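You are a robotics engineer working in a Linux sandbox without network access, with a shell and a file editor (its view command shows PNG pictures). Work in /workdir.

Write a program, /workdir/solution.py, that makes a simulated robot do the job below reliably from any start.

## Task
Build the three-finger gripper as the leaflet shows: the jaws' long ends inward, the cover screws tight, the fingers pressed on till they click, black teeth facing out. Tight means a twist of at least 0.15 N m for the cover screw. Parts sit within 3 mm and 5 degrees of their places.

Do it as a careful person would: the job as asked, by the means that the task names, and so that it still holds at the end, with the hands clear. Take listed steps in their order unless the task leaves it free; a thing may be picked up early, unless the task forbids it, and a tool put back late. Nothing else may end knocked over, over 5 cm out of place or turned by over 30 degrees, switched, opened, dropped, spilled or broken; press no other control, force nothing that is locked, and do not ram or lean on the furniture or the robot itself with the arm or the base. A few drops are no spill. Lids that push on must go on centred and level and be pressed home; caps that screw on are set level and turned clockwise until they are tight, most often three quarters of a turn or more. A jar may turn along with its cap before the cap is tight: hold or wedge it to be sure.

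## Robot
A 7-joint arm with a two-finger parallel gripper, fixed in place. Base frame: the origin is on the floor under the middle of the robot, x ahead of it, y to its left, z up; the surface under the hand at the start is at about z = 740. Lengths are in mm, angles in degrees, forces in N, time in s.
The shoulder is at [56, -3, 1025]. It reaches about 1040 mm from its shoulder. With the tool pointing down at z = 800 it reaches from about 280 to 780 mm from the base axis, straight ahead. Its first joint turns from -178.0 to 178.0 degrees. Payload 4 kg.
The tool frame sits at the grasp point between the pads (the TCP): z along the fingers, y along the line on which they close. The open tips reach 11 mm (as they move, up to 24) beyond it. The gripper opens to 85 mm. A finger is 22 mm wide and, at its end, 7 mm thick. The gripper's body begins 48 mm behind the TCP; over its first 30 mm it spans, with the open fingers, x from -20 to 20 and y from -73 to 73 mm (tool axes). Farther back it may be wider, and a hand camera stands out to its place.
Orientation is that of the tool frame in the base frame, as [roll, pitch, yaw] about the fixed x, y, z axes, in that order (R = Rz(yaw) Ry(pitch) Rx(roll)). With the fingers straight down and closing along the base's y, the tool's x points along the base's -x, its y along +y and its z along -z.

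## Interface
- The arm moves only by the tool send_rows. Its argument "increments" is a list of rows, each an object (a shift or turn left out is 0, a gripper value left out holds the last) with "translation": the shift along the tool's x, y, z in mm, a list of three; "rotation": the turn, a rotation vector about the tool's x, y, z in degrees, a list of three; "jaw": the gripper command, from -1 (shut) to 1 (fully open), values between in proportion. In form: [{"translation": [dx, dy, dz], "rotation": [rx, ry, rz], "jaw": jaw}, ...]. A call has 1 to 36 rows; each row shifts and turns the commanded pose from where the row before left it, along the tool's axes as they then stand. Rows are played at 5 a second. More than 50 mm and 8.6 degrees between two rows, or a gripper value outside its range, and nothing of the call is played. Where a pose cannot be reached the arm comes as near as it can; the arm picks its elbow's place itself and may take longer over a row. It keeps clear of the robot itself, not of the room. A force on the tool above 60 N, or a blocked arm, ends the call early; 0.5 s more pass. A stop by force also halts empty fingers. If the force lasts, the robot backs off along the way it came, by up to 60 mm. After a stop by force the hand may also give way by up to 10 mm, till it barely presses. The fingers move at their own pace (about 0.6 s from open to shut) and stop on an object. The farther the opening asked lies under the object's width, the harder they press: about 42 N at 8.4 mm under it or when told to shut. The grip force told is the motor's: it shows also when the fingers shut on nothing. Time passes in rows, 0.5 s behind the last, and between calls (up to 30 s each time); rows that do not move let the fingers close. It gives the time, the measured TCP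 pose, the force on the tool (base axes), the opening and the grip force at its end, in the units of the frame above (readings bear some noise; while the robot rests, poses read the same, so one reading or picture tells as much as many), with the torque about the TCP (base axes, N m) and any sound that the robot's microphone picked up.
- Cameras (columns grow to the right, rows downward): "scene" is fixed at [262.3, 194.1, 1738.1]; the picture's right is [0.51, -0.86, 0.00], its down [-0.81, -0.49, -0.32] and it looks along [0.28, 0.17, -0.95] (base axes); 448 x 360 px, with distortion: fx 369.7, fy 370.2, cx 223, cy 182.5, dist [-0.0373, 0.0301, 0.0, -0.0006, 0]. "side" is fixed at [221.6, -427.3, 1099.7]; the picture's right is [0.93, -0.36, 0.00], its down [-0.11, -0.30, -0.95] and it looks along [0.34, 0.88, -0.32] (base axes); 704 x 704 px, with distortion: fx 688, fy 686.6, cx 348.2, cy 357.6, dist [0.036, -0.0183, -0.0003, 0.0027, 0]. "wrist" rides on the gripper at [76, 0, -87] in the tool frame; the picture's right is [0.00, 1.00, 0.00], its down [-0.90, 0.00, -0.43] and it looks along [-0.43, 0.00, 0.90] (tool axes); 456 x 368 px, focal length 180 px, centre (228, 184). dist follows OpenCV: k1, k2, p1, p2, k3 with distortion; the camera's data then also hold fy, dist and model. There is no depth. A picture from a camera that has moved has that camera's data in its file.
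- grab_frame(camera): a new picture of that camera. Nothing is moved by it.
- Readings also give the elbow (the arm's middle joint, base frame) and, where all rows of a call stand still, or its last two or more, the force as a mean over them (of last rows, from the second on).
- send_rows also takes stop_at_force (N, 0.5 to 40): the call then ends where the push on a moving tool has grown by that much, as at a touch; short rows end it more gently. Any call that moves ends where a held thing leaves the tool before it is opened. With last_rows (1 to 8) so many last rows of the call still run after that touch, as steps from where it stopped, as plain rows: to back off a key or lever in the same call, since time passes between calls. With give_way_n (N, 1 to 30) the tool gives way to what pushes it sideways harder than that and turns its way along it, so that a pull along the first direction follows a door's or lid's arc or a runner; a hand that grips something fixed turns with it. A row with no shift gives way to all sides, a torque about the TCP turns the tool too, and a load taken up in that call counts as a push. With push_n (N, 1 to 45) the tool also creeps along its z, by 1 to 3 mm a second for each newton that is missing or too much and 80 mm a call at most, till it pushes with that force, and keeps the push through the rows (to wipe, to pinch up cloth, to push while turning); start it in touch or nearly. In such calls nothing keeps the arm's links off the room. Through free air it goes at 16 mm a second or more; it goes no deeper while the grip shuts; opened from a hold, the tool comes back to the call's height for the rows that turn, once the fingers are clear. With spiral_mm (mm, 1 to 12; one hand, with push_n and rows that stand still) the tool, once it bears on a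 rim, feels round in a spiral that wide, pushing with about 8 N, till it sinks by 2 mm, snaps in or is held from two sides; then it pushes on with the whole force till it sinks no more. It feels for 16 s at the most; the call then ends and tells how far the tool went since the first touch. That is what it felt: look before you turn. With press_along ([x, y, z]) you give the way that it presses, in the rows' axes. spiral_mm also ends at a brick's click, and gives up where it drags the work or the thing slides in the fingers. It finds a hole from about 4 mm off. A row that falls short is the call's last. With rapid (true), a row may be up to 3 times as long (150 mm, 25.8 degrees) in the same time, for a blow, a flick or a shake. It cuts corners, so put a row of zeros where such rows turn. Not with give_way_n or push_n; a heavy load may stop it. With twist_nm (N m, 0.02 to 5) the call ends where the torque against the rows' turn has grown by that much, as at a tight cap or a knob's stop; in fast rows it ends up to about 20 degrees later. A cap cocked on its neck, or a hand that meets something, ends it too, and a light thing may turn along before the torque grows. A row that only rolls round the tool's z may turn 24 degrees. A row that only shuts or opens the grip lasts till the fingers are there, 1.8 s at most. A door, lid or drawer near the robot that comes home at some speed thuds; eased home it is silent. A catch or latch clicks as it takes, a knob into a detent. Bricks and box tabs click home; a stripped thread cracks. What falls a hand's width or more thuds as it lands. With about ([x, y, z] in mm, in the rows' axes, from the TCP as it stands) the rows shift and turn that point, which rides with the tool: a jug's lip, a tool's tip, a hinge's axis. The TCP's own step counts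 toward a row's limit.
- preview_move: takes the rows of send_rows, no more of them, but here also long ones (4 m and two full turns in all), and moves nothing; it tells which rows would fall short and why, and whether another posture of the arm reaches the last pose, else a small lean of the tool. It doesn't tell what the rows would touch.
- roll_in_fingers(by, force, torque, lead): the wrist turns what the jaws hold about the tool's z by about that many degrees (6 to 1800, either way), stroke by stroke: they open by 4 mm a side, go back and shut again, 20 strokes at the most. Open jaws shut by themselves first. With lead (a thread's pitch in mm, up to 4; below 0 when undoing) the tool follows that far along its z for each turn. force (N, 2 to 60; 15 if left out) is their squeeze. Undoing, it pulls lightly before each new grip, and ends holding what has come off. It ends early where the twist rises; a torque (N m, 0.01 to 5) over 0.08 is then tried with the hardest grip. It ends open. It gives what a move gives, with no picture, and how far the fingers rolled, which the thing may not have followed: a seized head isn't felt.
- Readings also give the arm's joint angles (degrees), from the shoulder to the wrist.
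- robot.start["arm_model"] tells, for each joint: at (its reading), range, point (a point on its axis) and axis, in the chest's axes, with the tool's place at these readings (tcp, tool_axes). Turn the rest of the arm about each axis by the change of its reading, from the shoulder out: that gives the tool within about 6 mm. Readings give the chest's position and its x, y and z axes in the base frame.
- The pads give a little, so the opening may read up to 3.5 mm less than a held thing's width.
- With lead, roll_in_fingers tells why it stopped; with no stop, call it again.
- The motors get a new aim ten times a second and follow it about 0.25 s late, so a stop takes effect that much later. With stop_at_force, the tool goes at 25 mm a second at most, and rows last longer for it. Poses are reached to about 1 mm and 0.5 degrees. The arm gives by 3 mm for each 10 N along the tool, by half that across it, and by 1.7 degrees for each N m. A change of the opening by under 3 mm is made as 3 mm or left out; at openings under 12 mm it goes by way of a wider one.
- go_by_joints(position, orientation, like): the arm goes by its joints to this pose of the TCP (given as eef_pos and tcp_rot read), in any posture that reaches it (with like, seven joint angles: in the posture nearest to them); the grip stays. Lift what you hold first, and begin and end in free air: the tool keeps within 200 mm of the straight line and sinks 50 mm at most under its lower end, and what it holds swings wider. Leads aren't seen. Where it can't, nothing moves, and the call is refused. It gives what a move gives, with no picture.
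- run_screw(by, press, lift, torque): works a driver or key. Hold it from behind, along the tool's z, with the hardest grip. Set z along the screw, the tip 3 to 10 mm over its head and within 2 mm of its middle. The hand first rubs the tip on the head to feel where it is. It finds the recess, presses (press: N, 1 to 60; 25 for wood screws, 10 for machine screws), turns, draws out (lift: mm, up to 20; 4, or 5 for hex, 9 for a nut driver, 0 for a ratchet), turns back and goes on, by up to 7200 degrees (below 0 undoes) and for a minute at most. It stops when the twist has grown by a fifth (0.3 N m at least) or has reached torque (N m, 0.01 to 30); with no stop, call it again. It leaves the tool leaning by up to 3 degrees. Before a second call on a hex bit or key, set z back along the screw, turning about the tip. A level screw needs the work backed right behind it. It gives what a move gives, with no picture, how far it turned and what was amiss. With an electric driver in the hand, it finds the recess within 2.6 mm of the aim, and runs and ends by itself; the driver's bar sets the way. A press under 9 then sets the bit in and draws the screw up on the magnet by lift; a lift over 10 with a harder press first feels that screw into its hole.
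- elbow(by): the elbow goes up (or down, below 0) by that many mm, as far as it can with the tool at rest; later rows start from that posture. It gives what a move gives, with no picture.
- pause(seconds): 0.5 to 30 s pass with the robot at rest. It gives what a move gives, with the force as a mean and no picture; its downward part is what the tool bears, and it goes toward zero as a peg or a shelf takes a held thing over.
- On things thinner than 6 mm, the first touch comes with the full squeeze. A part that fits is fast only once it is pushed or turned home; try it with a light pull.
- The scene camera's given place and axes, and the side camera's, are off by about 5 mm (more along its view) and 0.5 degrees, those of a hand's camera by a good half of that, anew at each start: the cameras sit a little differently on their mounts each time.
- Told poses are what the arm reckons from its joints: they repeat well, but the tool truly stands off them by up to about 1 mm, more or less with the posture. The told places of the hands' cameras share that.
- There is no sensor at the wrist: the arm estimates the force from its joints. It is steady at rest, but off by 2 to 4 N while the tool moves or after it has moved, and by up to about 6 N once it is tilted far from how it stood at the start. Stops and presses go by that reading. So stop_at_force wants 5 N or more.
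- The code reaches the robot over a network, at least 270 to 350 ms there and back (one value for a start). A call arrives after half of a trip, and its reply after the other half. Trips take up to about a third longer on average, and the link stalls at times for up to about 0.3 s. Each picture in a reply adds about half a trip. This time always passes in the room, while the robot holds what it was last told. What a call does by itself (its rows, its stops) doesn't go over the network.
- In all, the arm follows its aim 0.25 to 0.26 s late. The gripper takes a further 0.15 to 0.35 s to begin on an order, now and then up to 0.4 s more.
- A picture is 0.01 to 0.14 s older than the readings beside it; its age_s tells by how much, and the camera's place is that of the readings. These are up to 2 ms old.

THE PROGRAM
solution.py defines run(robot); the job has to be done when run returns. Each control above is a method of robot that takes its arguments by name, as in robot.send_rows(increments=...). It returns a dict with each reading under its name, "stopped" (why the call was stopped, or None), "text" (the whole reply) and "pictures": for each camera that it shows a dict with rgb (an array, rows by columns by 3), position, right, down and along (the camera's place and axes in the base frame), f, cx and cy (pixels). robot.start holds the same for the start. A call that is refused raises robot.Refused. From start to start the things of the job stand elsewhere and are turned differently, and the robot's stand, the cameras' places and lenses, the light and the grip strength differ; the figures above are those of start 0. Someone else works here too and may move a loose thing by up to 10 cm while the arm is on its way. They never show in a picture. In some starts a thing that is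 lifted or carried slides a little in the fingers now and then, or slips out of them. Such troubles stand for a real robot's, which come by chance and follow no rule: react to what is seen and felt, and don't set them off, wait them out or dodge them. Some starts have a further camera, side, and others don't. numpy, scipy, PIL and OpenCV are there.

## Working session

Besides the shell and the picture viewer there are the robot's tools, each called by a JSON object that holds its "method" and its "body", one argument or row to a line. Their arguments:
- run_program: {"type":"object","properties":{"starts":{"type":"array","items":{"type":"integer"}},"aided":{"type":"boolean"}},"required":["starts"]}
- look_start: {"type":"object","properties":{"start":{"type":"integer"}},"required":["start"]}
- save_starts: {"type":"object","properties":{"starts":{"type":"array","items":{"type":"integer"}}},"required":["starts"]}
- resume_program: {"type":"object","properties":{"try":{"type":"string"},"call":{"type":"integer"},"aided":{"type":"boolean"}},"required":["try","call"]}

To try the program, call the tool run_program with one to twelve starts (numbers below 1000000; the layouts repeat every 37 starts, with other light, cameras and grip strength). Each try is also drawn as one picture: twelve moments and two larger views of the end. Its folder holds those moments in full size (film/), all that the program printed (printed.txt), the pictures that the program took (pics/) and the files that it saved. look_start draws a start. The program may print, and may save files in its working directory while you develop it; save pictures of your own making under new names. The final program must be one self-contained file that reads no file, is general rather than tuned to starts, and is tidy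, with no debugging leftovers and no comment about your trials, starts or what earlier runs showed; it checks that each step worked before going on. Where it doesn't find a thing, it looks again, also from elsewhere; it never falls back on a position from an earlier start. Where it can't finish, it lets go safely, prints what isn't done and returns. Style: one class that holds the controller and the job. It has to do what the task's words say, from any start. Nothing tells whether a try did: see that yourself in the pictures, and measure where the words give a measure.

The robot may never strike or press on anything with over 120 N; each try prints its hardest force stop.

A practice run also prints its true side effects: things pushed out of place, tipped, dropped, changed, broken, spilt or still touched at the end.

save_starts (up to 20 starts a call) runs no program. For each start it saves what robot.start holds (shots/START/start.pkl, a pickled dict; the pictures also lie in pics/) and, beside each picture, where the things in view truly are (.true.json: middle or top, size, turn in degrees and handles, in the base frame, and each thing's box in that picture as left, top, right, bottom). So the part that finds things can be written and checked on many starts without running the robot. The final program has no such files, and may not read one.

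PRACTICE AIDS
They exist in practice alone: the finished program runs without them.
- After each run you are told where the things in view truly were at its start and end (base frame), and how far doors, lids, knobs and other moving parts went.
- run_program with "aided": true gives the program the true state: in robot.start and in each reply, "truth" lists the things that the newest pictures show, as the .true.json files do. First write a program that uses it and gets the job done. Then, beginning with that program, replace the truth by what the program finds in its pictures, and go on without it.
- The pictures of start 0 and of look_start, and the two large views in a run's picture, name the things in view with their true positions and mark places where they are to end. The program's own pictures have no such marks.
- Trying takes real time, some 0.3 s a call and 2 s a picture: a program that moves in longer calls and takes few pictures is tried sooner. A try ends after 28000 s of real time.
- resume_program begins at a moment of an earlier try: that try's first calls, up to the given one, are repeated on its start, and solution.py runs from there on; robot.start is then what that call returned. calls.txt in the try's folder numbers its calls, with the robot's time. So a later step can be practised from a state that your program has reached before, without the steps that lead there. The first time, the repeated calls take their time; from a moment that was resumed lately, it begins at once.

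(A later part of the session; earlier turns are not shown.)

```bash
cd /workdir && sed -n 1,250p src/70_job*
```

```text
# ---------------------------------------------------------------- the controller and the job

class GripperBuilder:
    """Moves the arm, keeps track of the parts and builds the gripper. A step that goes wrong raises RuntimeError."""

    def __init__(self, robot):
        self.robot = robot
        self.mount = np.eye(4)
        self.housing = self.bench = self.held = self.last_place = None
        self.fixed, self.racked, self.loose, self.seated, self.tight = [], [], [], [], []
        self.squeeze, self.clicks = WIDEST, 0
        self.note(robot.start)
        self.camera = inverse(self.tool) @ make_view(robot.start['pictures']['wrist'], self.tool, WIDEST, self.mount).told

    # ------------------------------------------------------------ moving

    def note(self, reply):
        """Takes in the readings of a reply, and gives why the call was stopped, if it was."""
        self.reply, self.opening = reply, reply['grip_width']
        self.tool = pose(reply['eef_pos'], Rotation.from_euler('xyz', reply['tcp_rot'], degrees=True).as_matrix())
        self.clicks += any(sound in str(reply.get('heard')) for sound in ('snap', 'click'))
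        if self.held and self.opening < self.squeeze + 2:
            self.held, self.last_place = None, self.tool[:3, 3]
            raise RuntimeError('the part slipped out of the fingers')
        return reply.get('stopped')

    def send(self, rows, **options):
        for first in range(0, len(rows), 36):
            stopped = self.note(self.robot.send_rows(increments=rows[first:first + 36], **options))
            if stopped:
                return stopped
        return None

    def move(self, goal, stride, **options):
        return self.send(rows_through(self.tool, path(self.tool, goal, stride)) + [{}], **options)

    def set_opening(self, width):
        if abs(width - self.squeeze) > 0.5:
            self.squeeze = width
            self.send([{'jaw': float(np.clip(2 * width / WIDEST - 1, -1, 1))}, {}])

    def bodies(self):
        return [*self.fixed, *self.racked, *self.seated, *self.loose]

    def clear_heights(self, tools):
        hand = fingers_shape(round(self.opening), round(self.opening))
        points = [hand.corners, hand.points[::8], WRIST.points[::4]]
        if self.held:
            points.append(apply(self.held.grip, np.vstack([self.held.shape.corners, self.held.shape.points[::8]])))
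        return clear_heights(tools, np.vstack(points), self.bodies(), self.bench)

    def above(self, tool, least=45):
        return raised(tool, max(least, self.clear_heights([tool])[0] - tool[2, 3]))

    def travel(self, goal):
        """Goes over everything in the way to a pose in free air."""
        for _ in range(3):
            poses = [self.tool, *route(self.tool, goal)]
            steps = np.arange(len(poses))
            heights = (self.clear_heights(poses) - 20 * np.maximum(np.abs(steps[:, None] - steps) - 1, 0)).max(1)
            poses = [raised(step, max(0, height - step[2, 3])) for step, height in zip(poses, heights)]
            poses = [*path(self.tool, poses[0], 15), *poses[1:]]
            poses += path(poses[-1], goal, 20)
            stopped = self.send(rows_through(self.tool, poses) + [{}])
            if stopped and 'force' in stopped:
                raise RuntimeError('the arm met something on its way')
            if abs(wrap(self.reply['joint angles'][2], 180)) > 25:
                self.note(self.robot.elbow(by=300))
            miss = inverse(self.tool) @ goal
            if np.linalg.norm(miss[:3, 3]) < 6 and np.linalg.norm(turn_vector(miss)) < 3:
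                return
        raise RuntimeError('the arm does not reach a pose')

    def lower(self, goal, force=8):
        """Goes straight down to a pose in ever shorter steps, each from the measured pose; false if it is stopped."""
        for height, stride in ((14, 8), (4, 4), (0, 1.5)):
            if self.tool[2, 3] > goal[2, 3] + height + 1 or not height:
                if self.move(raised(goal, height), stride, stop_at_force=force + stride):
                    return False
        return True

    def rise(self):
        self.move(self.above(self.tool, 25), 15)

    def viewpoint(self, point, away, twist, lean=12):
        """A pose within reach from which the camera looks at a point from this far."""
        options = []
        for share in (1, 0.6, 0.3, 0):
            for more in (0, 12, 24, -12):
                tool = tool_pose((0, 0, 0), heading(point) + share * twist, lean + more)
                tool = self.above(shifted(tool, point - apply(tool @ self.camera, (0, 0, away))), 0)
                options.append((strain(tool) + 2 * (1 - share) + abs(more) / 24, tool))
        return min(options, key=lambda option: option[0])[1]

    # ------------------------------------------------------------ seeing

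    def look(self):
        self.send([{}])
        return make_view(self.robot.grab_frame(camera='wrist')['pictures']['wrist'], self.tool, self.opening, self.mount)

    def look_from(self, tool):
        self.travel(tool)
        return self.look()

    def wanting(self, kind):
        return kind.count - sum(thing.kind is kind for thing in self.seated)

    def at_hand(self, kind):
        return [thing for thing in [*self.loose, *self.racked] if thing.kind is kind]

    def observe(self, view, reach=340):
        """Brings the loose parts within some reach of the camera up to date, and gives those that it shows."""
        def wanted(point, kind):
            return (np.linalg.norm(point - view.frame[:3, 3]) < reach
                    and on_map(self.bench, self.bench.border, point) > -kind.shape.radius)

        def match(thing):
            return match_silhouette(view, thing.shape, thing.frame, evidence(thing.kind, view, known), 2)[:2]

        known = [*self.fixed, *self.seated, *self.racked]
        kinds = [kind for kind in LOOSE if self.wanting(kind)] + [SCREW] * (len(self.racked) < self.wanting(SCREW))
        for thing in self.loose:
            likeness, in_view = match(thing)
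            if thing.kind not in kinds or (wanted(middle_of(thing), thing.kind) and in_view > 0.7 and likeness < 0.25):
                self.loose = without(self.loose, thing)
        shown = []
        for thing in find(kinds, view, known, wanted):
            rivals = [other for other in self.loose if overlap(other, thing)]
            if all(thing.score - other.score + 0.1 > (thing.away - other.away) / 1500 or match(other)[0] < thing.match - 0.2
                   for other in rivals):
                self.loose = without(self.loose, *rivals) + [thing]
                shown += [thing] * bool(thing.score > SURE)
        add_to_map(self.bench, shown)
        for screw in self.racked:
            if np.linalg.norm(middle_of(screw) - view.frame[:3, 3]) < 260:
                fit = self.refit(screw, view, (1.5, 1.5, 0.1, 0.1))
                if fit.support > 0.4 and fit.length > 30:
                    screw.frame = fit.frame
                    shown.append(screw)
        return shown

    def refit(self, thing, view, spread):
        """Fits a thing's shift and its turn about the upright to a picture, with all the others in the way."""
        def place(values, _):
            return moved(thing.frame, np.array([*values[:3], 0, 0, values[3]]))

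        blockers = without(self.bodies(), thing)
        if self.held:
            blockers.append(Record(shape=self.held.shape, frame=self.tool @ self.held.grip))
        fit = fit_edges(thing.shape, [view], place, spread, (3.5, 2.5, 1.5, 1.5), blockers)
        fit.frame = place(fit.values, 0)
        return fit

    def find_housing(self):
        scene = self.robot.start['pictures']['scene']
        eye, along = np.array(scene['position']), np.array(scene['along'])
        ahead = heading(eye + along * (TABLE - eye[2]) / along[2])
        first = from_polar(ahead, *OVERVIEW)
        try:
            self.note(self.robot.go_by_joints(
                position=first[:3, 3].tolist(), like=joints_for(first).tolist(),
                orientation=Rotation.from_matrix(first[:3, :3]).as_euler('xyz', degrees=True).tolist()))
        except self.robot.Refused:
            pass
        for offset in (0, 20, -20, -45, 45, 70, -70):
            view = self.look_from(from_polar(ahead + offset, *OVERVIEW))
            found = find([HOUSING], view, [], lambda point, _: np.hypot(*point[:2]) < 900)
            if found and found[0].score > 0.58:
                return found[0]
        raise RuntimeError('the housing is not to be seen')

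    def survey(self):
        """Finds the housing, learns on it how the camera sits, and then finds the rack, the parts and the bare bench."""
        housing = self.find_housing()
        self.fixed = [housing]
        top = apply(housing.frame, (0, 0, 60))
        views = [self.look_from(self.viewpoint(top, *way))
                 for way in ((190, -100, 0), (230, -35, 25), (185, 35, -10), (195, 100, 15))]
        self.mount, housing.frame, support = max((calibrate(HOUSING.shape, housing.frame @ spin(angle), views)
                                                  for angle in range(0, 360, 90)), key=lambda result: result[2])
        if support < 0.45:
            raise RuntimeError('the housing does not look as it should')
        for view in views:
            view.frame = view.told @ self.mount
        views += [self.look_from(from_polar(heading(top) + offset, *OVERVIEW)) for offset in (-50, -25, 0, 25, 50)]
        self.housing, rack = housing, self.find_rack(views, housing)
        self.fixed = [housing, Record(shape=FITTINGS, frame=housing.frame), rack]
        self.racked = [make_thing(SCREW, rack.frame @ slot) for slot in RACK_SLOTS]
        self.bench = map_bench(views, self.fixed, housing)
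        for view in views:
            self.observe(view, 650)

    @staticmethod
    def find_rack(views, housing):
        fits = []
        for view in views[4:]:
            for rack in find([RACK], view, [housing], lambda point, _: np.linalg.norm(point - housing.frame[:3, 3]) < 450):
                def place(values, _):
                    return moved(rack.frame, np.array([*values[:2], 0, 0, 0, values[2]]))

                fit = fit_edges(RACK.shape, views, place, (3, 3, 2), blockers=[housing])
                fits.append((fit.support, make_thing(RACK, place(fit.values, 0))))
        if not fits:
            raise RuntimeError('the rack with the screws is not to be seen')
        return max(fits, key=lambda fit: fit[0])[1]

    def search(self, kind):
        """Looks for a part round the place where it was last, then over the whole bench."""
        self.set_opening(WIDEST)
        middle = self.housing.frame[:3, 3]
        near = middle if self.last_place is None else self.last_place * (1, 1, 0) + (0, 0, TABLE)
        close = [(near, 300, 0), (near, 260, 80), (near, 260, -80)]
        close += [(apply(self.housing.frame @ spin(angle), (130, 0, 0)), 300, 0) for angle in range(0, 360, 90)]
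        views = [lambda way=way: self.viewpoint(*way) for way in close]
        views += [lambda offset=offset: from_polar(heading(middle) + offset, *OVERVIEW) for offset in range(-60, 61, 20)]
        for view in views:
            self.observe(self.look_from(view()), 650)
            if self.at_hand(kind):
                return
        raise RuntimeError(f'no {kind.name} is to be seen')

    # ------------------------------------------------------------ taking and putting down

    def plan_for(self, thing, moves):
        """Straight to a seat if that can be done; else upright onto a bare spot; else there as it lies."""
        kind, bodies = thing.kind, without(self.bodies(), thing)
        seats = [self.housing.frame @ seat for seat in kind.seats]
        seats = [seat for seat in seats if not any(other.kind is kind and np.linalg.norm((other.frame - seat)[:2, 3]) < 15
                                                   for other in self.seated)]
        spot = free_spot(middle_of(thing), bodies, self.bench)
        stages = [([(0, raised(frame, kind.drop)) for seat in seats for frame in look_alikes(kind, seat)], 9, 0),
                  (standing_goals(thing, spot), 32, 5 + moves), (lying_goals(thing, spot), 32, 16 + 6 * moves)]
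        plans = []
        for goals, easy_lean, detour in stages:
            if all(plan.price > detour + 1 for plan in plans):
                plan = plan_move(thing, goals, easy_lean, bodies, self.bench, self.tool)
                if plan:
                    plan.final, plan.price = not detour, plan.price + detour + 40 * max(0, 0.7 - thing.score)
                    plans.append(plan)
        return min(plans, key=lambda plan: plan.price, default=None)

    def approach(self, kind, moves):
        """Hovers over the part of a kind that is best to take, checks it from there, and gives the plan for it."""
        shown, tries = [], 0
        while tries < 7:
            if not self.at_hand(kind):
                self.search(kind)
            plans = list(filter(None, (self.plan_for(thing, moves) for thing in self.at_hand(kind))))
            if not plans:
                raise RuntimeError(f'there is no way to take the {kind.name}')
```

```bash
cd /workdir && sed -n 250,480p src/70_job*; ls dev; cat dev/debug.py dev/skip.py dev/full.py dev/build.py dev/e0.py dev/sv.py
```

```text
                raise RuntimeError(f'there is no way to take the {kind.name}')
            plan = min(plans, key=lambda plan: plan.price)
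            self.last_place, hover = middle_of(plan.thing), self.above(plan.pick)
            miss = inverse(self.tool) @ hover
            there = np.linalg.norm(miss[:3, 3]) < 25 and np.linalg.norm(turn_vector(miss)) < 25
            if any(plan.thing is thing for thing in shown) and (there or tries > 1):
                self.travel(hover)
                return plan
            if there and tries:
                hover = self.viewpoint(self.last_place, 220, (70, -70, 0)[tries % 3])
            self.travel(hover)
            self.set_opening(plan.opening)
            shown, tries = self.observe(self.look()), tries + 1
            plan.thing.score -= 0.04
        raise RuntimeError(f'the {kind.name} is not where it was seen')

    def pick(self, plan):
        thing, width = plan.thing, plan.hold.width
        self.set_opening(plan.opening)
        thing.away = np.inf
        if not self.lower(plan.pick) and self.tool[2, 3] > plan.pick[2, 3] + 1.5:
            raise RuntimeError(f'the fingers met something over the {thing.kind.name}')
        grip = shifted(plan.grip, (inverse(self.tool) @ plan.pick)[:3, 3] * (1, 0, 1))
        self.set_opening(max(width - 10, 0))
        if not -4.5 < self.opening - width < 2:
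            self.racked = without(self.racked, thing) if self.opening < width else self.racked
            self.set_opening(plan.opening)
            raise RuntimeError(f'the fingers did not close on the {thing.kind.name}')
        self.loose, self.racked = without(self.loose, thing), without(self.racked, thing)
        self.held = Record(kind=thing.kind, shape=thing.shape, grip=grip, hold=plan.hold)
        fit = self.fit_grip(self.look(), np.eye(3), (1, 1, 0.02, 0.02, 0.02, 3 if plan.hold.axis is None else 0.3))
        self.held.grip = fit.grip if fit.support > 0.3 else grip

    def fit_grip(self, view, axes, spread, slide=0):
        """Fits the held part's shift and turn, along some axes, after it has slid down by some length."""
        frame = raised(self.tool @ self.held.grip, -slide)
        pivot = pose(apply(frame, self.held.hold.point), axes)

        def place(values, _):
            return pivot @ pose(values[:3], values[3:]) @ inverse(pivot) @ frame

        fit = fit_edges(self.held.shape, [view], place, spread, (3.5, 2.5, 1.5, 1.5))
        fit.grip = inverse(self.tool) @ place(fit.values, 0)
        return fit

    def check_grip(self):
        """Looks whether the held part has slid in the fingers, and gives the view."""
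        view, axes = self.look(), self.tool[:3, :3]
        kept = self.fit_grip(view, axes, (0.2, 0.2, 0.02, 0.02, 0.02, 0.2))
        slid = max((self.fit_grip(view, axes, (0.6, 0.3, 1, 0.1, 2, 0.3), slide) for slide in (0, 3, 6, 9, 12)),
                   key=lambda fit: fit.support)
        fit = slid if slid.support > kept.support + 0.08 else kept
        if fit.support < 0.2:
            raise RuntimeError(f'the {self.held.kind.name} has shifted in the fingers')
        self.held.grip = fit.grip
        return view

    def let_go(self, opening):
        """Eases the push off, opens the fingers and rises; gives the part as it was left."""
        thing = make_thing(self.held.kind, self.tool @ self.held.grip)
        self.held, self.last_place = None, middle_of(thing)
        if self.reply['ft_force'][2] > 8:
            self.move(raised(self.tool, 0.3 * (self.reply['ft_force'][2] - 5)), 3)
        self.set_opening(opening)
        self.move(raised(self.tool, 25), 6)
        return thing

    def set_down(self, goal, opening):
        self.travel(self.above(goal @ inverse(self.held.grip)))
        self.check_grip()
        self.lower(raised(goal, -1.5) @ inverse(self.held.grip), 5)
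        self.loose.append(self.let_go(opening))
        self.rise()

    # ------------------------------------------------------------ building

    def sink(self, target, entry, slack):
        """Lets the held part down into its place, feeling for the way where it catches; true once it is within a slack."""
        self.lower(raised(target, entry + 2))
        if not self.move(raised(target, max(entry - 7, 0)), 1.5, stop_at_force=7):
            self.move(raised(target, -2 * (not self.held.kind.drop)), 2.5, stop_at_force=7)
        if self.tool[2, 3] > target[2, 3] + slack:
            self.move(raised(target, -2), 1.5, stop_at_force=9)
        if self.tool[2, 3] > target[2, 3] + slack:
            self.send([{}] * 8, push_n=10, spiral_mm=4, press_along=(self.tool[:3, :3].T @ UPRIGHT).tolist())
        return self.tool[2, 3] < target[2, 3] + slack + 0.5

    def press_to_click(self, clicks):
        """Pushes down ever harder until more than so many clicks have been heard."""
        for force in (16, 24, 34):
            if self.clicks == clicks:
                self.move(raised(self.tool, -4 - force / 2.5), 1.2, stop_at_force=force)
        return self.clicks > clicks

    def insert(self, plan):
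        kind = self.held.kind
        local = inverse(self.housing.frame) @ plan.goal
        self.travel(self.above(plan.goal @ inverse(self.held.grip), kind.entry - kind.drop + 12))
        view = self.check_grip()
        goal = self.refit(self.housing, view, (0.7, 0.7, 0.1, 0.2)).frame @ local
        clicks = self.clicks
        if not self.sink(goal @ inverse(self.held.grip), kind.entry - kind.drop, 5 if kind is FINGER else 1.5):
            raise RuntimeError(f'the {kind.name} does not go home')
        loose = kind is FINGER and not self.press_to_click(clicks)
        thing = self.let_go(plan.release)
        thing.frame = raised(self.housing.frame @ local, -kind.drop)
        self.seated.append(thing)
        self.rise()
        return thing if loose or kind.drop else None

    def press_home(self, thing):
        """Presses on a part that was let go short of its seat, and feels that it is down."""
        if thing.kind is FINGER:
            clicks = self.clicks
            self.touch(thing, 0, (-10, 0))
            if self.press_to_click(clicks):
                return self.rise()
        for force in (6, 14):
            height = self.touch(thing, *((0, (-10, 0)) if thing.kind is FINGER else (21, (0, 0))), force)
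            self.rise()
            if abs(height) < (1 if thing.kind is FINGER else 2):
                return None
        raise RuntimeError(f'the {thing.kind.name} does not sink home')

    def upright_over(self, thing, opening, depth, spot=(0, 0)):
        """The easiest upright pose with the finger tips this far under a spot on a thing's top."""
        tips = apply(thing.frame, (*spot, thing.shape.high[2] - depth + tip_length(opening)))
        return min((tool_pose(tips, heading(tips) + twist) for twist in range(-90, 91, 30)), key=strain)

    def touch(self, thing, opening, spot=(0, 0), force=6):
        """Lowers the finger tips onto a seated thing, and gives how much higher it stands than it should."""
        tool = self.upright_over(thing, opening, 0, spot)
        self.set_opening(opening)
        self.travel(self.above(tool, 20))
        self.lower(raised(tool, 3), 6)
        self.move(raised(tool, -3 - force / 3), 1, stop_at_force=force)
        return self.tool[2, 3] - tool[2, 3]

    def install(self, kind):
        for moves in range(5):
            plan = self.approach(kind, moves)
            self.pick(plan)
            if plan.final:
                return self.insert(plan)
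            self.set_down(plan.goal, plan.release)
        raise RuntimeError(f'the {kind.name} does not come to stand upright')

    def tighten(self, screw):
        tool = self.upright_over(screw, 13, 6.5)
        self.travel(self.above(tool, 25))
        self.set_opening(21)
        tool = shifted(tool, (self.refit(screw, self.look(), (1, 1, 0.1, 0.1)).values[:3]) * (1, 1, 0))
        if not self.lower(tool):
            raise RuntimeError('the fingers met something over a screw')
        lowest = tool[2, 3] - SCREW_TRAVEL + 2 * SCREW_PITCH
        for _ in range(7):
            self.move(pose((*self.tool[:2, 3], max(self.tool[2, 3], lowest)), self.tool[:3, :3]), 2)
            stopped = self.note(self.robot.roll_in_fingers(by=720, force=15, torque=TIGHT, lead=SCREW_PITCH))
            self.squeeze = self.opening
            if stopped and 'torque' in stopped:
                break
        else:
            raise RuntimeError('a screw does not come tight')
        self.rise()
        home = make_thing(SCREW, raised(screw.frame, -SCREW_TRAVEL))
        height = self.touch(home, 0)
        self.rise()
        if height > 1.5:
            raise RuntimeError('a screw is stuck before its head is down')
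        screw.frame = home.frame
        self.tight.append(screw)

    def recover(self):
        """Puts a held part down on a bare spot, and lifts the open hand clear."""
        if self.held:
            self.rise()
            thing = make_thing(self.held.kind, self.tool @ self.held.grip)
            spot = free_spot(middle_of(thing), self.bodies(), self.bench)
            turned = spin(heading(spot) - heading(middle_of(thing))) @ thing.frame
            lowest = apply(turned, thing.shape.corners)[:, 2].min()
            goal = shifted(turned, spot - (*apply(turned, thing.shape.centre)[:2], lowest))
            self.travel(self.above(goal @ inverse(self.held.grip)))
            self.lower(raised(goal, -2) @ inverse(self.held.grip), 5)
            self.loose.append(self.let_go(min(self.opening + 14, WIDEST)))
        self.rise()

    def persist(self, step, *arguments):
        """Takes a step, and takes it again after a setback."""
        for attempt in range(8):
            try:
                if attempt:
                    self.recover()
                return step(*arguments)
            except (RuntimeError, self.robot.Refused) as setback:
                reason = setback
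                print(f'Setback: {reason}.')
        raise RuntimeError(reason)

    def build(self):
        self.persist(self.survey)
        for kind in ORDER:
            while self.wanting(kind):
                unsettled = self.persist(self.install, kind)
                if unsettled:
                    self.persist(self.press_home, unsettled)
            if kind is SCREW:
                for screw in [thing for thing in self.seated if thing.kind is SCREW]:
                    self.persist(self.tighten, screw)

    def run(self):
        try:
            self.build()
        except RuntimeError as reason:
            print(f'Gave up: {reason}.')
        try:
            self.recover()
            self.move(raised(self.tool, 80), 25)
        except (RuntimeError, self.robot.Refused) as reason:
            print(f'The hand could not withdraw as planned: {reason}.')
        missing = [f'{self.wanting(kind)} {kind.name} not fitted' for kind in ORDER if self.wanting(kind)]
        missing += [f'{SCREW.count - len(self.tight)} screw not tight'] * (len(self.tight) < SCREW.count)
        print('Not done: ' + ', '.join(missing) + '.' if missing else 'The gripper is built.')


def run(robot):
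    GripperBuilder(robot).run()
build.py
cal.pkl
col.pkl
collect.py
d1.py
data.py
debug.py
det.pkl
e0.py
e1.py
e2.py
e3.py
full.py
geo.py
kin.py
lib0.py
m1.py
m2.py
m3.py
mosaic.py
mosaic2.py
p1.py
p2.py
prof.py
reach.py
show.py
skip.py
sol.py
stats.py
sv.py
t1.py
t2.py
t3.py
t4.py
t5.py
t6.py
t7.py
t8.py
t9.py
tile.py
vis0.py
import pickle, time, traceback, builtins
np.set_printoptions(precision=1, suppress=True, linewidth=200)
_log = open('log.txt', 'w')
def log(*a): _log.write(' '.join(map(str, a)) + '\n'); _log.flush()
def print(*a): log('PRINT', *a); builtins.print(*a)
class Spy:
    def __init__(s, robot): s.r = robot; s.start = robot.start; s.Refused = robot.Refused; s.n = 0; s.truth = None; s.pic = None
    def __getattr__(s, name):
        def call(**kw):
            s.n += 1
            try: r = getattr(s.r, name)(**kw)
            except s.Refused as e: log('REFUSED', name, e); raise
            if r.get('truth'): s.truth = r['truth']
            if name == 'grab_frame': s.pic = r['pictures']['wrist']; return r
            t = pose(r['eef_pos'], Rotation.from_euler('xyz', r['tcp_rot'], degrees=True).as_matrix())
            rows = kw.get('increments', [])
            extra = {k: v for k, v in r.items() if not k.startswith('stopped') and k not in ('mean force', 'text', 't', 'eef_pos', 'tcp_rot', 'ft_force', 'wrist_torque', 'grip_width', 'gripper_force', 'joint angles', 'elbow', "joints allow a turn about the tool's z of", 'chest position', 'chest axes', 'pictures', 'truth')}
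            log(f"   #{s.n} t{r['t']:.0f} {name[:4]}{len(rows)}", {k: v for k, v in kw.items() if k not in ('increments', 'press_along', 'like', 'position', 'orientation')} or '', np.array(r['eef_pos']), polar(t)[3:], 'F', np.array(r['ft_force']), 'w', r['grip_width'], 'q', np.array(r['joint angles']).round()[[2, 3, 5, 6]], str(r.get('stopped') or '')[:60], extra or '')
            return r
        return call
def brief(x): return f"{x.kind.name}@{middle_of(x)} y{heading(x.frame[:3, 0]):.0f} tilt{np.degrees(np.arccos(np.clip(x.frame[2, 2], -1, 1))):.0f}"
class Debug(GripperBuilder):
    shots = 0
    def truly(s, kind, point):
        word = kind.name.split()[-1]; T = [t for t in (s.robot.truth or []) if t['name'].split()[-1] == word]
        if not T: return 'no truth'
        t = min(T, key=lambda t: np.linalg.norm(np.subtract(t['centre'], point))); return f"true {t['centre']} y{t['yaw']} tilt{t['tilt']} err{np.subtract(point, t['centre'])}"
    def look(s):
        v = super().look(); s.shots += 1; v.number = s.shots
        pack = lambda L: [(x.kind.name, x.frame) for x in L if hasattr(x, 'kind')]
        pickle.dump(dict(pic=s.robot.pic, tool=s.tool, w=s.opening, mount=s.mount, truth=s.robot.truth, fixed=pack(s.fixed), loose=pack(s.loose), racked=pack(s.racked), seated=pack(s.seated), held=s.held and (s.held.kind.name, s.held.grip), call=s.robot.n), open(f'v{s.shots:03d}.pkl', 'wb'))
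        log('  look', s.shots); return v
    def observe(s, view, reach=340):
        t = time.process_time(); shown = super().observe(view, reach)
        log(f'  observe {view.number} {time.process_time() - t:.1f}s', [f'{x.kind.name[:4]} {x.score:.2f}' for x in shown], 'loose', len(s.loose)); return shown
    def refit(s, thing, view, spread):
        f = super().refit(thing, view, spread); log('  refit', thing.kind.name, f.values, f'sup {f.support:.2f} len {f.length:.0f}'); return f
    def fit_grip(s, view, axes, spread, slide=0):
        r = super().fit_grip(view, axes, spread, slide); s.sups = getattr(s, 'sups', []) + [f'{r.support:.2f}']; return r
    def tell_grip(s, word, old):
        x = make_thing(s.held.kind, s.tool @ s.held.grip); p = s.held.hold.point
        log(f'  grip {word} sup', ' '.join(s.sups), 'shift', apply(s.held.grip, p) - apply(old, p), 'turn', turn_vector(s.held.grip @ inverse(old)), brief(x), s.truly(x.kind, middle_of(x))); s.sups = []
    def check_grip(s):
        old = s.held.grip
        try: return super().check_grip()
        finally:
            if s.held: s.tell_grip('check', old)
    def survey(s):
        super().survey(); log('SURVEY housing', s.housing.frame[:3, 3], heading(s.housing.frame[:3, 0]), 'mount', s.mount[:3, 3], turn_vector(s.mount), 'rack', (inverse(s.housing.frame) @ s.fixed[2].frame)[:3, 3])
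        for x in s.loose: log('   ', brief(x), f'{x.score:.2f} {x.away:.0f}')
        pickle.dump(vars(s.bench), open('bench.dat', 'wb'))
    def pick(s, p):
        log(f'PICK {brief(p.thing)} score {p.thing.score:.2f} final {p.final} price {p.price:.1f} w{p.hold.width}/{p.opening}/{p.release} pick', polar(p.pick), 'place', polar(p.goal @ inverse(p.grip)), s.truly(p.thing.kind, middle_of(p.thing))); super().pick(p); s.tell_grip('pick', p.grip)
    def insert(s, p): log('INSERT', s.held.kind.name, p.goal[:3, 3], 'tool', (p.goal @ inverse(s.held.grip))[:3, 3]); return super().insert(p)
    def set_down(s, *a): log('SET DOWN'); return super().set_down(*a)
    def search(s, k): log('SEARCH', k.name); return super().search(k)
    def recover(s): log('RECOVER'); return super().recover()
    def touch(s, x, *a): h = super().touch(x, *a); log('FEEL', x.kind.name, round(h, 1)); return h
    def tighten(s, x):
        log('TIGHTEN')
        if SKIP: return s.tight.append(x)
        return super().tighten(x)
def run(robot):
    g = Debug(Spy(robot))
    try: g.run()
    except Exception: log(traceback.format_exc()); builtins.print(traceback.format_exc()[-500:])
    log('CPU', time.process_time())
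SKIP = True
SKIP = False
import sys, glob
parts = sorted(glob.glob('/workdir/src/*.py'))
text = '\n\n'.join(open(p).read().rstrip('\n') + '\n' for p in parts)
open('/workdir/dev/sol.py', 'w').write(text)
for tail in sys.argv[1:]: text += '\n\n' + open(tail).read()
open('/workdir/solution.py', 'w').write(text)
print(text.count('\n'), 'lines')
SKIP=False
def bare(robot):
    g = Debug.__new__(Debug); g.robot = Spy(robot); g.held=None; g.clicks=0; g.squeeze=-5; g.bench=None; g.mount=np.eye(4)
    g.fixed, g.racked, g.loose, g.seated, g.tight = [], [], [], [], []
    g.note(robot.start); return g
def run(robot):
    try: experiment(bare(robot))
    except Exception: log(traceback.format_exc())
"""sv.py cols scale [c<box>] run:shot ... : saved looks with the beliefs drawn in"""
from data import *
KN={k.name:k for k in ORDER+[HOUSING,RACK]}
def loadv(f):
    d=pickle.load(open(f,'rb')); v=make_view(d['pic'],d['tool'],d['w'],d['mount']); v.rgb=d['pic']['rgb']; v.d=d
    for k in ('fixed','loose','racked','seated'): setattr(v,k,[make_thing(KN[n],F) for n,F in d[k]])
    v.held=[make_thing(KN[d['held'][0]],d['tool']@d['held'][1])] if d['held'] else []; v.truth=d['truth']; return v
def path_of(a):
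    r,n=a.split(':'); r,s=r.split('/'); return f'/workdir/runs/{int(r):03d}_start{s}/v{int(n):03d}.pkl'
if __name__=='__main__':
    ims=[]; box=None; plain=False; sc=float(sys.argv[2])
    for a in sys.argv[3:]:
        if a[0]=='c': box=int(a[1:]); continue
        if a=='plain': plain=True; continue
        v=loadv(path_of(a)); B=[] if plain else v.held+v.fixed+v.loose+v.racked+v.seated
        im=overlay(v,B,3)
        if box: im=im[3*max(0,190-box//2):3*(190+box//2),3*(228-box//2):3*(228+box//2)]
        ims.append(label(cv2.resize(im,None,fx=sc/3,fy=sc/3,interpolation=cv2.INTER_AREA),a))
    tile(ims,int(sys.argv[1]))
```

```bash
cd /workdir && ls runs | tr '\n' ' '; cat dev/e3.py; cat runs/020_*/log.txt | cut -c1-230 | head -70
```

```text
002_start1 004_start0 005_start0 006_start0 007_start0 008_start0 009_start19 010_start19 011_start0 012_start0 013_start1 013_start25 013_start28 014_start0 014_start11 014_start13 014_start14 014_start16 014_start17 014_start19 014_start3 014_start4 014_start6 014_start7 014_start8 015_start1 016_start0 016_start10 016_start19 016_start4 017_start0 017_start10 017_start14 017_start15 017_start19 017_start25 017_start28 017_start31 017_start34 017_start35 017_start6 017_start7 018_start34 019_start34 020_start34 def experiment(g):
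    rng = np.random.default_rng(0)
    def truth(c):
        T = g.robot.r.grab_frame(camera='side')['truth']
        return min((t for t in T if t['name'].endswith('screw')), key=lambda u: np.linalg.norm(np.subtract(u['centre'][:2], c))), [t for t in T if 'key' in t['name']][0]
    def state(c, tag=''):
        s, k = truth(c); log('STATE', tag, 'screw', s['centre'], s['yaw'], 'key', k['centre'], k['yaw'], k['tilt'], 'tool', g.tool[:3, 3], round(heading(g.tool[:3, 0]), 1), g.reply['ft_force'], g.opening)
    c = (531, 300); s, k = truth(c); L = g.tool[2, 3] - (k['centre'][2] - 56)
    side = s['yaw'] + 60 * round((heading(c) + 130 - s['yaw']) / 60)
    over = tool_pose((*c, 827 + L + 3), side); g.move(over, 5); g.move(over, 5); state(c, 'over')
    g.move(raised(over, -12), 1, stop_at_force=6); state(c, 'down')
    if g.tool[2, 3] > over[2, 3] - 6: g.send([{}] * 8, push_n=6, spiral_mm=2); state(c, 'spiral')
    g.send([{'rotation': [0, 0, 10], 'translation': [0, 0, 0.035]}] * 25 + [{}]); state(c, 'turned')
    for n in range(3):
        s, k = truth(c); left = (s['yaw'] + 61) % 360
        if left < 20 or left > 300: break
        g.move(raised(g.tool, 10), 2); side = s['yaw'] + 60 * round((heading(c) + 60 - s['yaw']) / 60)
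        over = tool_pose((*c, 826 + L + 3), side); g.move(over, 5); g.move(over, 5); g.move(raised(over, -12), 1, stop_at_force=6); state(c, 'down')
        if g.tool[2, 3] > over[2, 3] - 6: g.send([{}] * 8, push_n=6, spiral_mm=2); state(c, 'spiral')
        g.send([{'rotation': [0, 0, (left - 15) / 10]}] * 10 + [{}]); state(c, 'turned')
    for i in range(36):
        T = []
        for j in range(10):
            g.send([{'rotation': [0, 0, 0.25]}, {}]); T.append(g.reply['wrist_torque'][2])
        s, k = truth(c); log('STEP', s['yaw'], 'key', k['yaw'], k['tilt'], 'tool', round(heading(g.tool[:3, 0]), 1), 'T %.2f +- %.2f' % (np.mean(T), np.std(T) / 3), 'w', g.opening, g.reply['gripper_force'])
        if np.mean(T) > 1.0 or g.opening > 20.5: break
    for i in range(6):
        T = []
        for j in range(10):
            g.send([{'rotation': [0, 0, -0.3]}, {}]); T.append(g.reply['wrist_torque'][2])
        s, k = truth(c); log('BACK', s['yaw'], 'key', k['yaw'], 'tool', round(heading(g.tool[:3, 0]), 1), 'T %.2f +- %.2f' % (np.mean(T), np.std(T) / 3), 'w', g.opening)
    g.move(raised(g.tool, 30), 3); state(c, 'out')
    home = tool_pose((700, 8, 744 + L), 0); g.move(raised(home, 115), 20); g.move(raised(home, 40), 10); g.move(raised(home, 36), 2); g.move(raised(home, 0), 2, stop_at_force=6); state(c, 'home')
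    if g.tool[2, 3] > home[2, 3] + 10: g.send([{}] * 8, push_n=6, spiral_mm=4); state(c, 'spiral')
    g.set_opening(32); g.move(raised(home, 90), 15); state(c, 'left')
    tool = tool_pose((597, 262, 843.4), 24); g.move(raised(tool, 90), 20); g.set_opening(21); g.lower(tool); g.set_opening(0)
    for i in range(16):
        g.send([{'translation': [0, 0, -1]}, {}]); log('PULL', g.tool[2, 3], g.reply['ft_force'], g.opening, g.reply['gripper_force'])
    g.set_opening(21); g.move(raised(g.tool, 60), 10)
   #1 t1269 send17  [530.4 299.5 943. ] [135.4  -0.2  -0.1] F [ 2.3 -1.  -0.2] w 17.9 q [-70.  70.  86.  99.]  
   #2 t1270 send2  [530.4 299.4 943.2] [135.5  -0.2  -0.1] F [ 2.3 -1.1 -0.1] w 17.9 q [-70.  70.  86.  99.]  
STATE over screw [531.0, 300.0, 816.0] -75.0 key [528.0, 300.0, 886.0] -15.0 0 tool [530.4 299.4 943.2] 164.9 [2.3, -1.1, -0.1] 17.9
   #3 t1274 send13 {'stop_at_force': 6} [532.9 300.5 935.2] [135.5  -0.1   0.3] F [ 3.2 -1.9  1.6] w 17.9 q [-69.  69.  86. 100.] stopped in row 13: the force on the tool changed by as much  
STATE down screw [531.0, 300.0, 816.0] -75.0 key [531.0, 301.0, 878.0] -15.0 0 tool [532.9 300.5 935.2] 164.9 [3.2, -1.9, 1.6] 17.9
   #4 t1281 send26  [533.  301.1 934.8] [-114.6   -0.1   -0.3] F [0.6 0.3 0.3] w 17.9 q [ -13.   70.   71. -123.]  
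STATE turned screw [531.0, 300.0, 815.0] 40.0 key [531.0, 300.0, 878.0] 95.0 1 tool [533.  301.1 934.8] -85.1 [0.6, 0.3, 0.3] 17.9
   #5 t1284 send6  [533.1 300.9 945.1] [-114.4    0.4   -0.2] F [ 2.5 -0.5 -0.5] w 17.9 q [ -13.   69.   73. -123.]  
   #6 t1289 send25  [530.9 300.1 942.3] [70.2 -0.  -0.3] F [ 1.7 -0.1  0.4] w 17.9 q [-57.  70.  80.  40.]  
   #7 t1291 send2  [531.5 299.6 943.3] [70.7  0.1  0.1] F [ 3.6 -1.2  2.1] w 17.9 q [-57.  69.  81.  41.]  
   #8 t1293 send14 {'stop_at_force': 6} [531.7 299.5 939.4] [70.7  0.3 -0.1] F [3.  0.1 1. ] w 17.9 q [-57.  70.  80.  41.] stopped in row 9: the force on the tool changed by as much a 
STATE down screw [531.0, 300.0, 815.0] 39.0 key [531.0, 301.0, 877.0] -80.0 1 tool [531.7 299.5 939.4] 100.1 [3.0, 0.1, 1.0] 17.9
   #9 t1311 send8 {'push_n': 6, 'spiral_mm': 2} [530.5 300.1 939.3] [69.3 -0.4 -0.4] F [ 3.3 -2.3  7.3] w 17.9 q [-53.  70.  79.  40.]  {'the tool went since the first touch': [-0.6, 0.8, 0.0]}
STATE spiral screw [531.0, 300.0, 815.0] 38.0 key [530.0, 301.0, 877.0] -81.0 1 tool [530.5 300.1 939.3] 98.8 [3.3, -2.3, 7.3] 17.9
   #10 t1315 send11  [530.1 300.6 939.1] [-15.8   0.7  -0.1] F [ 4.5 -1.4  4.4] w 17.9 q [-33.  71.  72. -35.]  
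STATE turned screw [531.0, 300.0, 815.0] -45.0 key [531.0, 301.0, 877.0] -166.0 1 tool [530.1 300.6 939.1] 13.8 [4.5, -1.4, 4.4] 17.9
   #11 t1317 send2  [530.1 300.6 939.1] [-15.8   0.7  -0.1] F [ 4.5 -1.5  4.4] w 17.9 q [-33.  71.  73. -35.]  
   #12 t1318 send2  [530.2 300.4 939.1] [-16.2   0.6   0. ] F [ 5.1 -1.6  5.1] w 17.9 q [-33.  71.  72. -35.]  
   #13 t1319 send2  [530.2 300.4 939.1] [-16.2   0.6   0. ] F [ 5.1 -1.7  5.3] w 17.9 q [-33.  71.  72. -35.]  
   #14 t1320 send2  [530.2 300.4 939.1] [-16.2   0.6   0. ] F [ 5.2 -1.7  5.3] w 17.9 q [-33.  71.  72. -35.]  
   #15 t1322 send2  [530.4 300.2 939.1] [-16.7   0.6   0.1] F [ 5.1 -1.2  4.3] w 17.9 q [-33.  71.  72. -36.]  
   #16 t1323 send2  [530.4 300.2 939.1] [-16.7   0.6   0.1] F [ 5.1 -1.2  4.6] w 17.9 q [-33.  71.  72. -36.]  
   #17 t1324 send2  [530.5 299.9 939.1] [-17.3   0.5   0.2] F [ 5.5 -1.7  4.4] w 17.9 q [-33.  71.  72. -36.]  
   #18 t1325 send2  [530.5 299.9 939.1] [-17.3   0.5   0.2] F [ 5.5 -1.7  3.8] w 17.9 q [-33.  71.  72. -36.]  
   #19 t1326 send2  [529.9 300.6 939.3] [-17.9   0.8  -0.1] F [ 4.1 -2.3  6.2] w 17.9 q [-33.  71.  72. -37.]  
   #20 t1328 send2  [529.9 300.6 939.3] [-17.9   0.8  -0.1] F [ 3.9 -2.3  5.9] w 17.9 q [-33.  71.  72. -37.]  
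STEP -47.0 key -168.0 0 tool 11.7 T 0.12 +- 0.02 w 17.9 25.6
   #21 t1329 send2  [530.  300.4 939.3] [-18.4   0.7  -0. ] F [ 4.  -2.5  5.5] w 17.9 q [-33.  71.  72. -37.]  
   #22 t1330 send2  [530.  300.4 939.3] [-18.4   0.7  -0. ] F [ 3.9 -2.6  5.9] w 17.9 q [-33.  71.  72. -37.]  
   #23 t1332 send2  [530.4 300.7 939.2] [-19.    0.4  -0. ] F [ 3.1 -2.4  6.1] w 17.9 q [-33.  71.  73. -38.]  
   #24 t1333 send2  [530.4 300.6 939.2] [-18.9   0.4  -0. ] F [ 3.1 -2.5  6.3] w 17.9 q [-33.  71.  73. -38.]  
   #25 t1334 send2  [530.4 300.6 939.2] [-18.9   0.4  -0. ] F [ 3.2 -2.3  5.4] w 17.9 q [-33.  71.  73. -38.]  
   #26 t1335 send2  [531.1 300.9 939.1] [-19.5   0.1   0. ] F [ 3.4 -2.1  4.9] w 17.9 q [-32.  70.  73. -38.]  
   #27 t1336 send2  [531.  300.9 939.1] [-19.5   0.1   0. ] F [ 3.4 -2.4  5.1] w 17.9 q [-32.  70.  73. -38.]  
   #28 t1338 send2  [530.9 301.1 939.1] [-20.1   0.2  -0.2] F [ 4.3 -1.4  6.4] w 17.9 q [-32.  70.  73. -38.]  
   #29 t1339 send2  [530.9 301.1 939.1] [-20.1   0.2  -0.2] F [ 4.2 -1.6  7. ] w 17.9 q [-32.  70.  73. -38.]  
   #30 t1340 send2  [530.7 300.6 939.1] [-20.5   0.3   0.1] F [ 4.3 -1.7  5.3] w 17.9 q [-32.  71.  73. -39.]  
STEP -50.0 key -171.0 1 tool 9.0 T -0.00 +- 0.01 w 17.9 25.5
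   #31 t1342 send2  [530.7 300.6 939.1] [-20.5   0.3   0.1] F [ 4.4 -1.6  3.9] w 17.9 q [-32.  71.  73. -39.]  
   #32 t1343 send2  [530.  301.3 939.3] [-21.1   0.5  -0.3] F [ 5.  -2.7  4.3] w 17.9 q [-32.  71.  73. -40.]  
   #33 t1344 send2  [530.  301.3 939.3] [-21.1   0.5  -0.3] F [ 4.8 -2.8  4.6] w 17.9 q [-32.  71.  73. -40.]  
   #34 t1345 send2  [530.4 301.4 939.3] [-21.7   0.3  -0.4] F [ 4.1 -3.3  5.1] w 17.9 q [-32.  70.  73. -40.]  
   #35 t1346 send2  [530.3 301.4 939.3] [-21.7   0.3  -0.3] F [ 4.1 -3.1  5. ] w 17.9 q [-32.  70.  73. -40.]  
   #36 t1348 send2  [530.  300.8 939.3] [-22.2   0.5  -0.1] F [ 3.9 -3.2  4.5] w 17.9 q [-32.  71.  72. -41.]  
   #37 t1349 send2  [530.  300.8 939.3] [-22.2   0.5  -0.1] F [ 3.8 -3.2  4.5] w 17.9 q [-32.  71.  72. -41.]  
   #38 t1350 send2  [530.4 301.  939.3] [-22.7   0.3  -0.1] F [ 4.4 -2.7  4.5] w 17.9 q [-32.  70.  73. -41.]  
   #39 t1351 send2  [530.3 300.9 939.3] [-22.7   0.3  -0.1] F [ 4.4 -2.8  4.2] w 17.9 q [-32.  70.  73. -41.]  
   #40 t1352 send2  [530.3 300.9 939.3] [-22.7   0.3  -0.1] F [ 4.2 -2.7  4. ] w 17.9 q [-32.  70.  73. -41.]  
STEP -52.0 key -173.0 1 tool 6.9 T -0.03 +- 0.01 w 17.9 25.9
   #41 t1354 send2  [530.8 300.8 939.3] [-23.1   0.2  -0.1] F [ 3.5 -3.   5.9] w 17.9 q [-31.  70.  73. -41.]  
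   #42 t1356 send2  [530.8 300.7 939.3] [-23.1   0.2  -0.1] F [ 3.8 -2.7  4.7] w 17.9 q [-31.  70.  73. -41.]  
   #43 t1357 send2  [530.6 300.9 939.3] [-23.8   0.3  -0.2] F [ 3.6 -0.6  5.2] w 17.9 q [-31.  70.  73. -42.]  
   #44 t1358 send2  [530.5 300.7 939.3] [-23.7   0.3  -0.1] F [ 4.  -0.5  5.3] w 17.9 q [-31.  70.  73. -42.]  
   #45 t1359 send2  [531.  300.9 939.3] [-24.3   0.1  -0.1] F [ 3.7 -1.   3.7] w 17.9 q [-31.  70.  73. -42.]  
   #46 t1360 send2  [531.  300.9 939.3] [-24.2   0.1  -0.1] F [ 3.5 -1.2  4.7] w 17.9 q [-31.  70.  73. -42.]  
   #47 t1362 send2  [529.9 301.3 939.2] [-24.9   0.6  -0.2] F [ 3.3 -2.7  7.3] w 17.9 q [-31.  71.  72. -43.]  
   #48 t1363 send2  [529.9 301.3 939.2] [-24.9   0.6  -0.2] F [ 3.2 -2.7  6.4] w 17.9 q [-31.  71.  72. -43.]  
   #49 t1364 send2  [530.4 301.4 939.2] [-25.5   0.3  -0.3] F [ 3.1 -2.8  6.1] w 17.9 q [-31.  70.  73. -43.]  
   #50 t1365 send2  [530.4 301.4 939.2] [-25.5   0.3  -0.3] F [ 3.2 -2.8  6.8] w 17.9 q [-31.  70.  73. -43.]  
STEP -54.0 key -176.0 1 tool 4.1 T 0.10 +- 0.03 w 17.9 26.1
   #51 t1367 send2  [530.1 300.8 939.2] [-26.1   0.5   0.1] F [ 3.5 -1.3  5.3] w 17.9 q [-31.  71.  72. -44.]  
   #52 t1368 send2  [530.1 300.8 939.2] [-26.1   0.5   0. ] F [ 3.5 -1.3  5.5] w 17.9 q [-31.  71.  72. -44.]  
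   #53 t1369 send2  [530.1 300.8 939.2] [-26.1   0.4   0. ] F [ 3.6 -1.3  5.2] w 17.9 q [-31.  71.  72. -44.]  
   #54 t1370 send2  [530.6 300.7 939.2] [-26.5   0.2   0. ] F [ 2.8 -1.   6. ] w 17.9 q [-30.  70.  73. -44.]  
   #55 t1372 send2  [530.6 300.6 939.2] [-26.5   0.2   0. ] F [ 2.8 -1.1  5.5] w 17.9 q [-30.  70.  73. -44.]  
   #56 t1373 send2  [530.3 300.2 939.2] [-27.    0.4   0.2] F [ 4.3 -1.5  4.7] w 17.9 q [-30.  71.  72. -45.]  
   #57 t1374 send2  [530.2 300.5 939.2] [-27.    0.4   0.1] F [ 3.8 -1.1  5.8] w 17.9 q [-30.  71.  72. -45.]  
   #58 t1375 send2  [530.7 300.6 939.2] [-27.5   0.1  -0. ] F [ 3.5 -0.7  5. ] w 17.9 q [-30.  70.  73. -45.]  
   #59 t1376 send2  [530.7 300.6 939.2] [-27.5   0.1  -0. ] F [ 3.2 -1.   6.7] w 17.9 q [-30.  70.  73. -45.]  
   #60 t1378 send2  [530.4 300.9 939.2] [-28.2   0.3  -0.1] F [ 3.5 -2.4  4.7] w 17.9 q [-30.  70.  73. -46.]  
```

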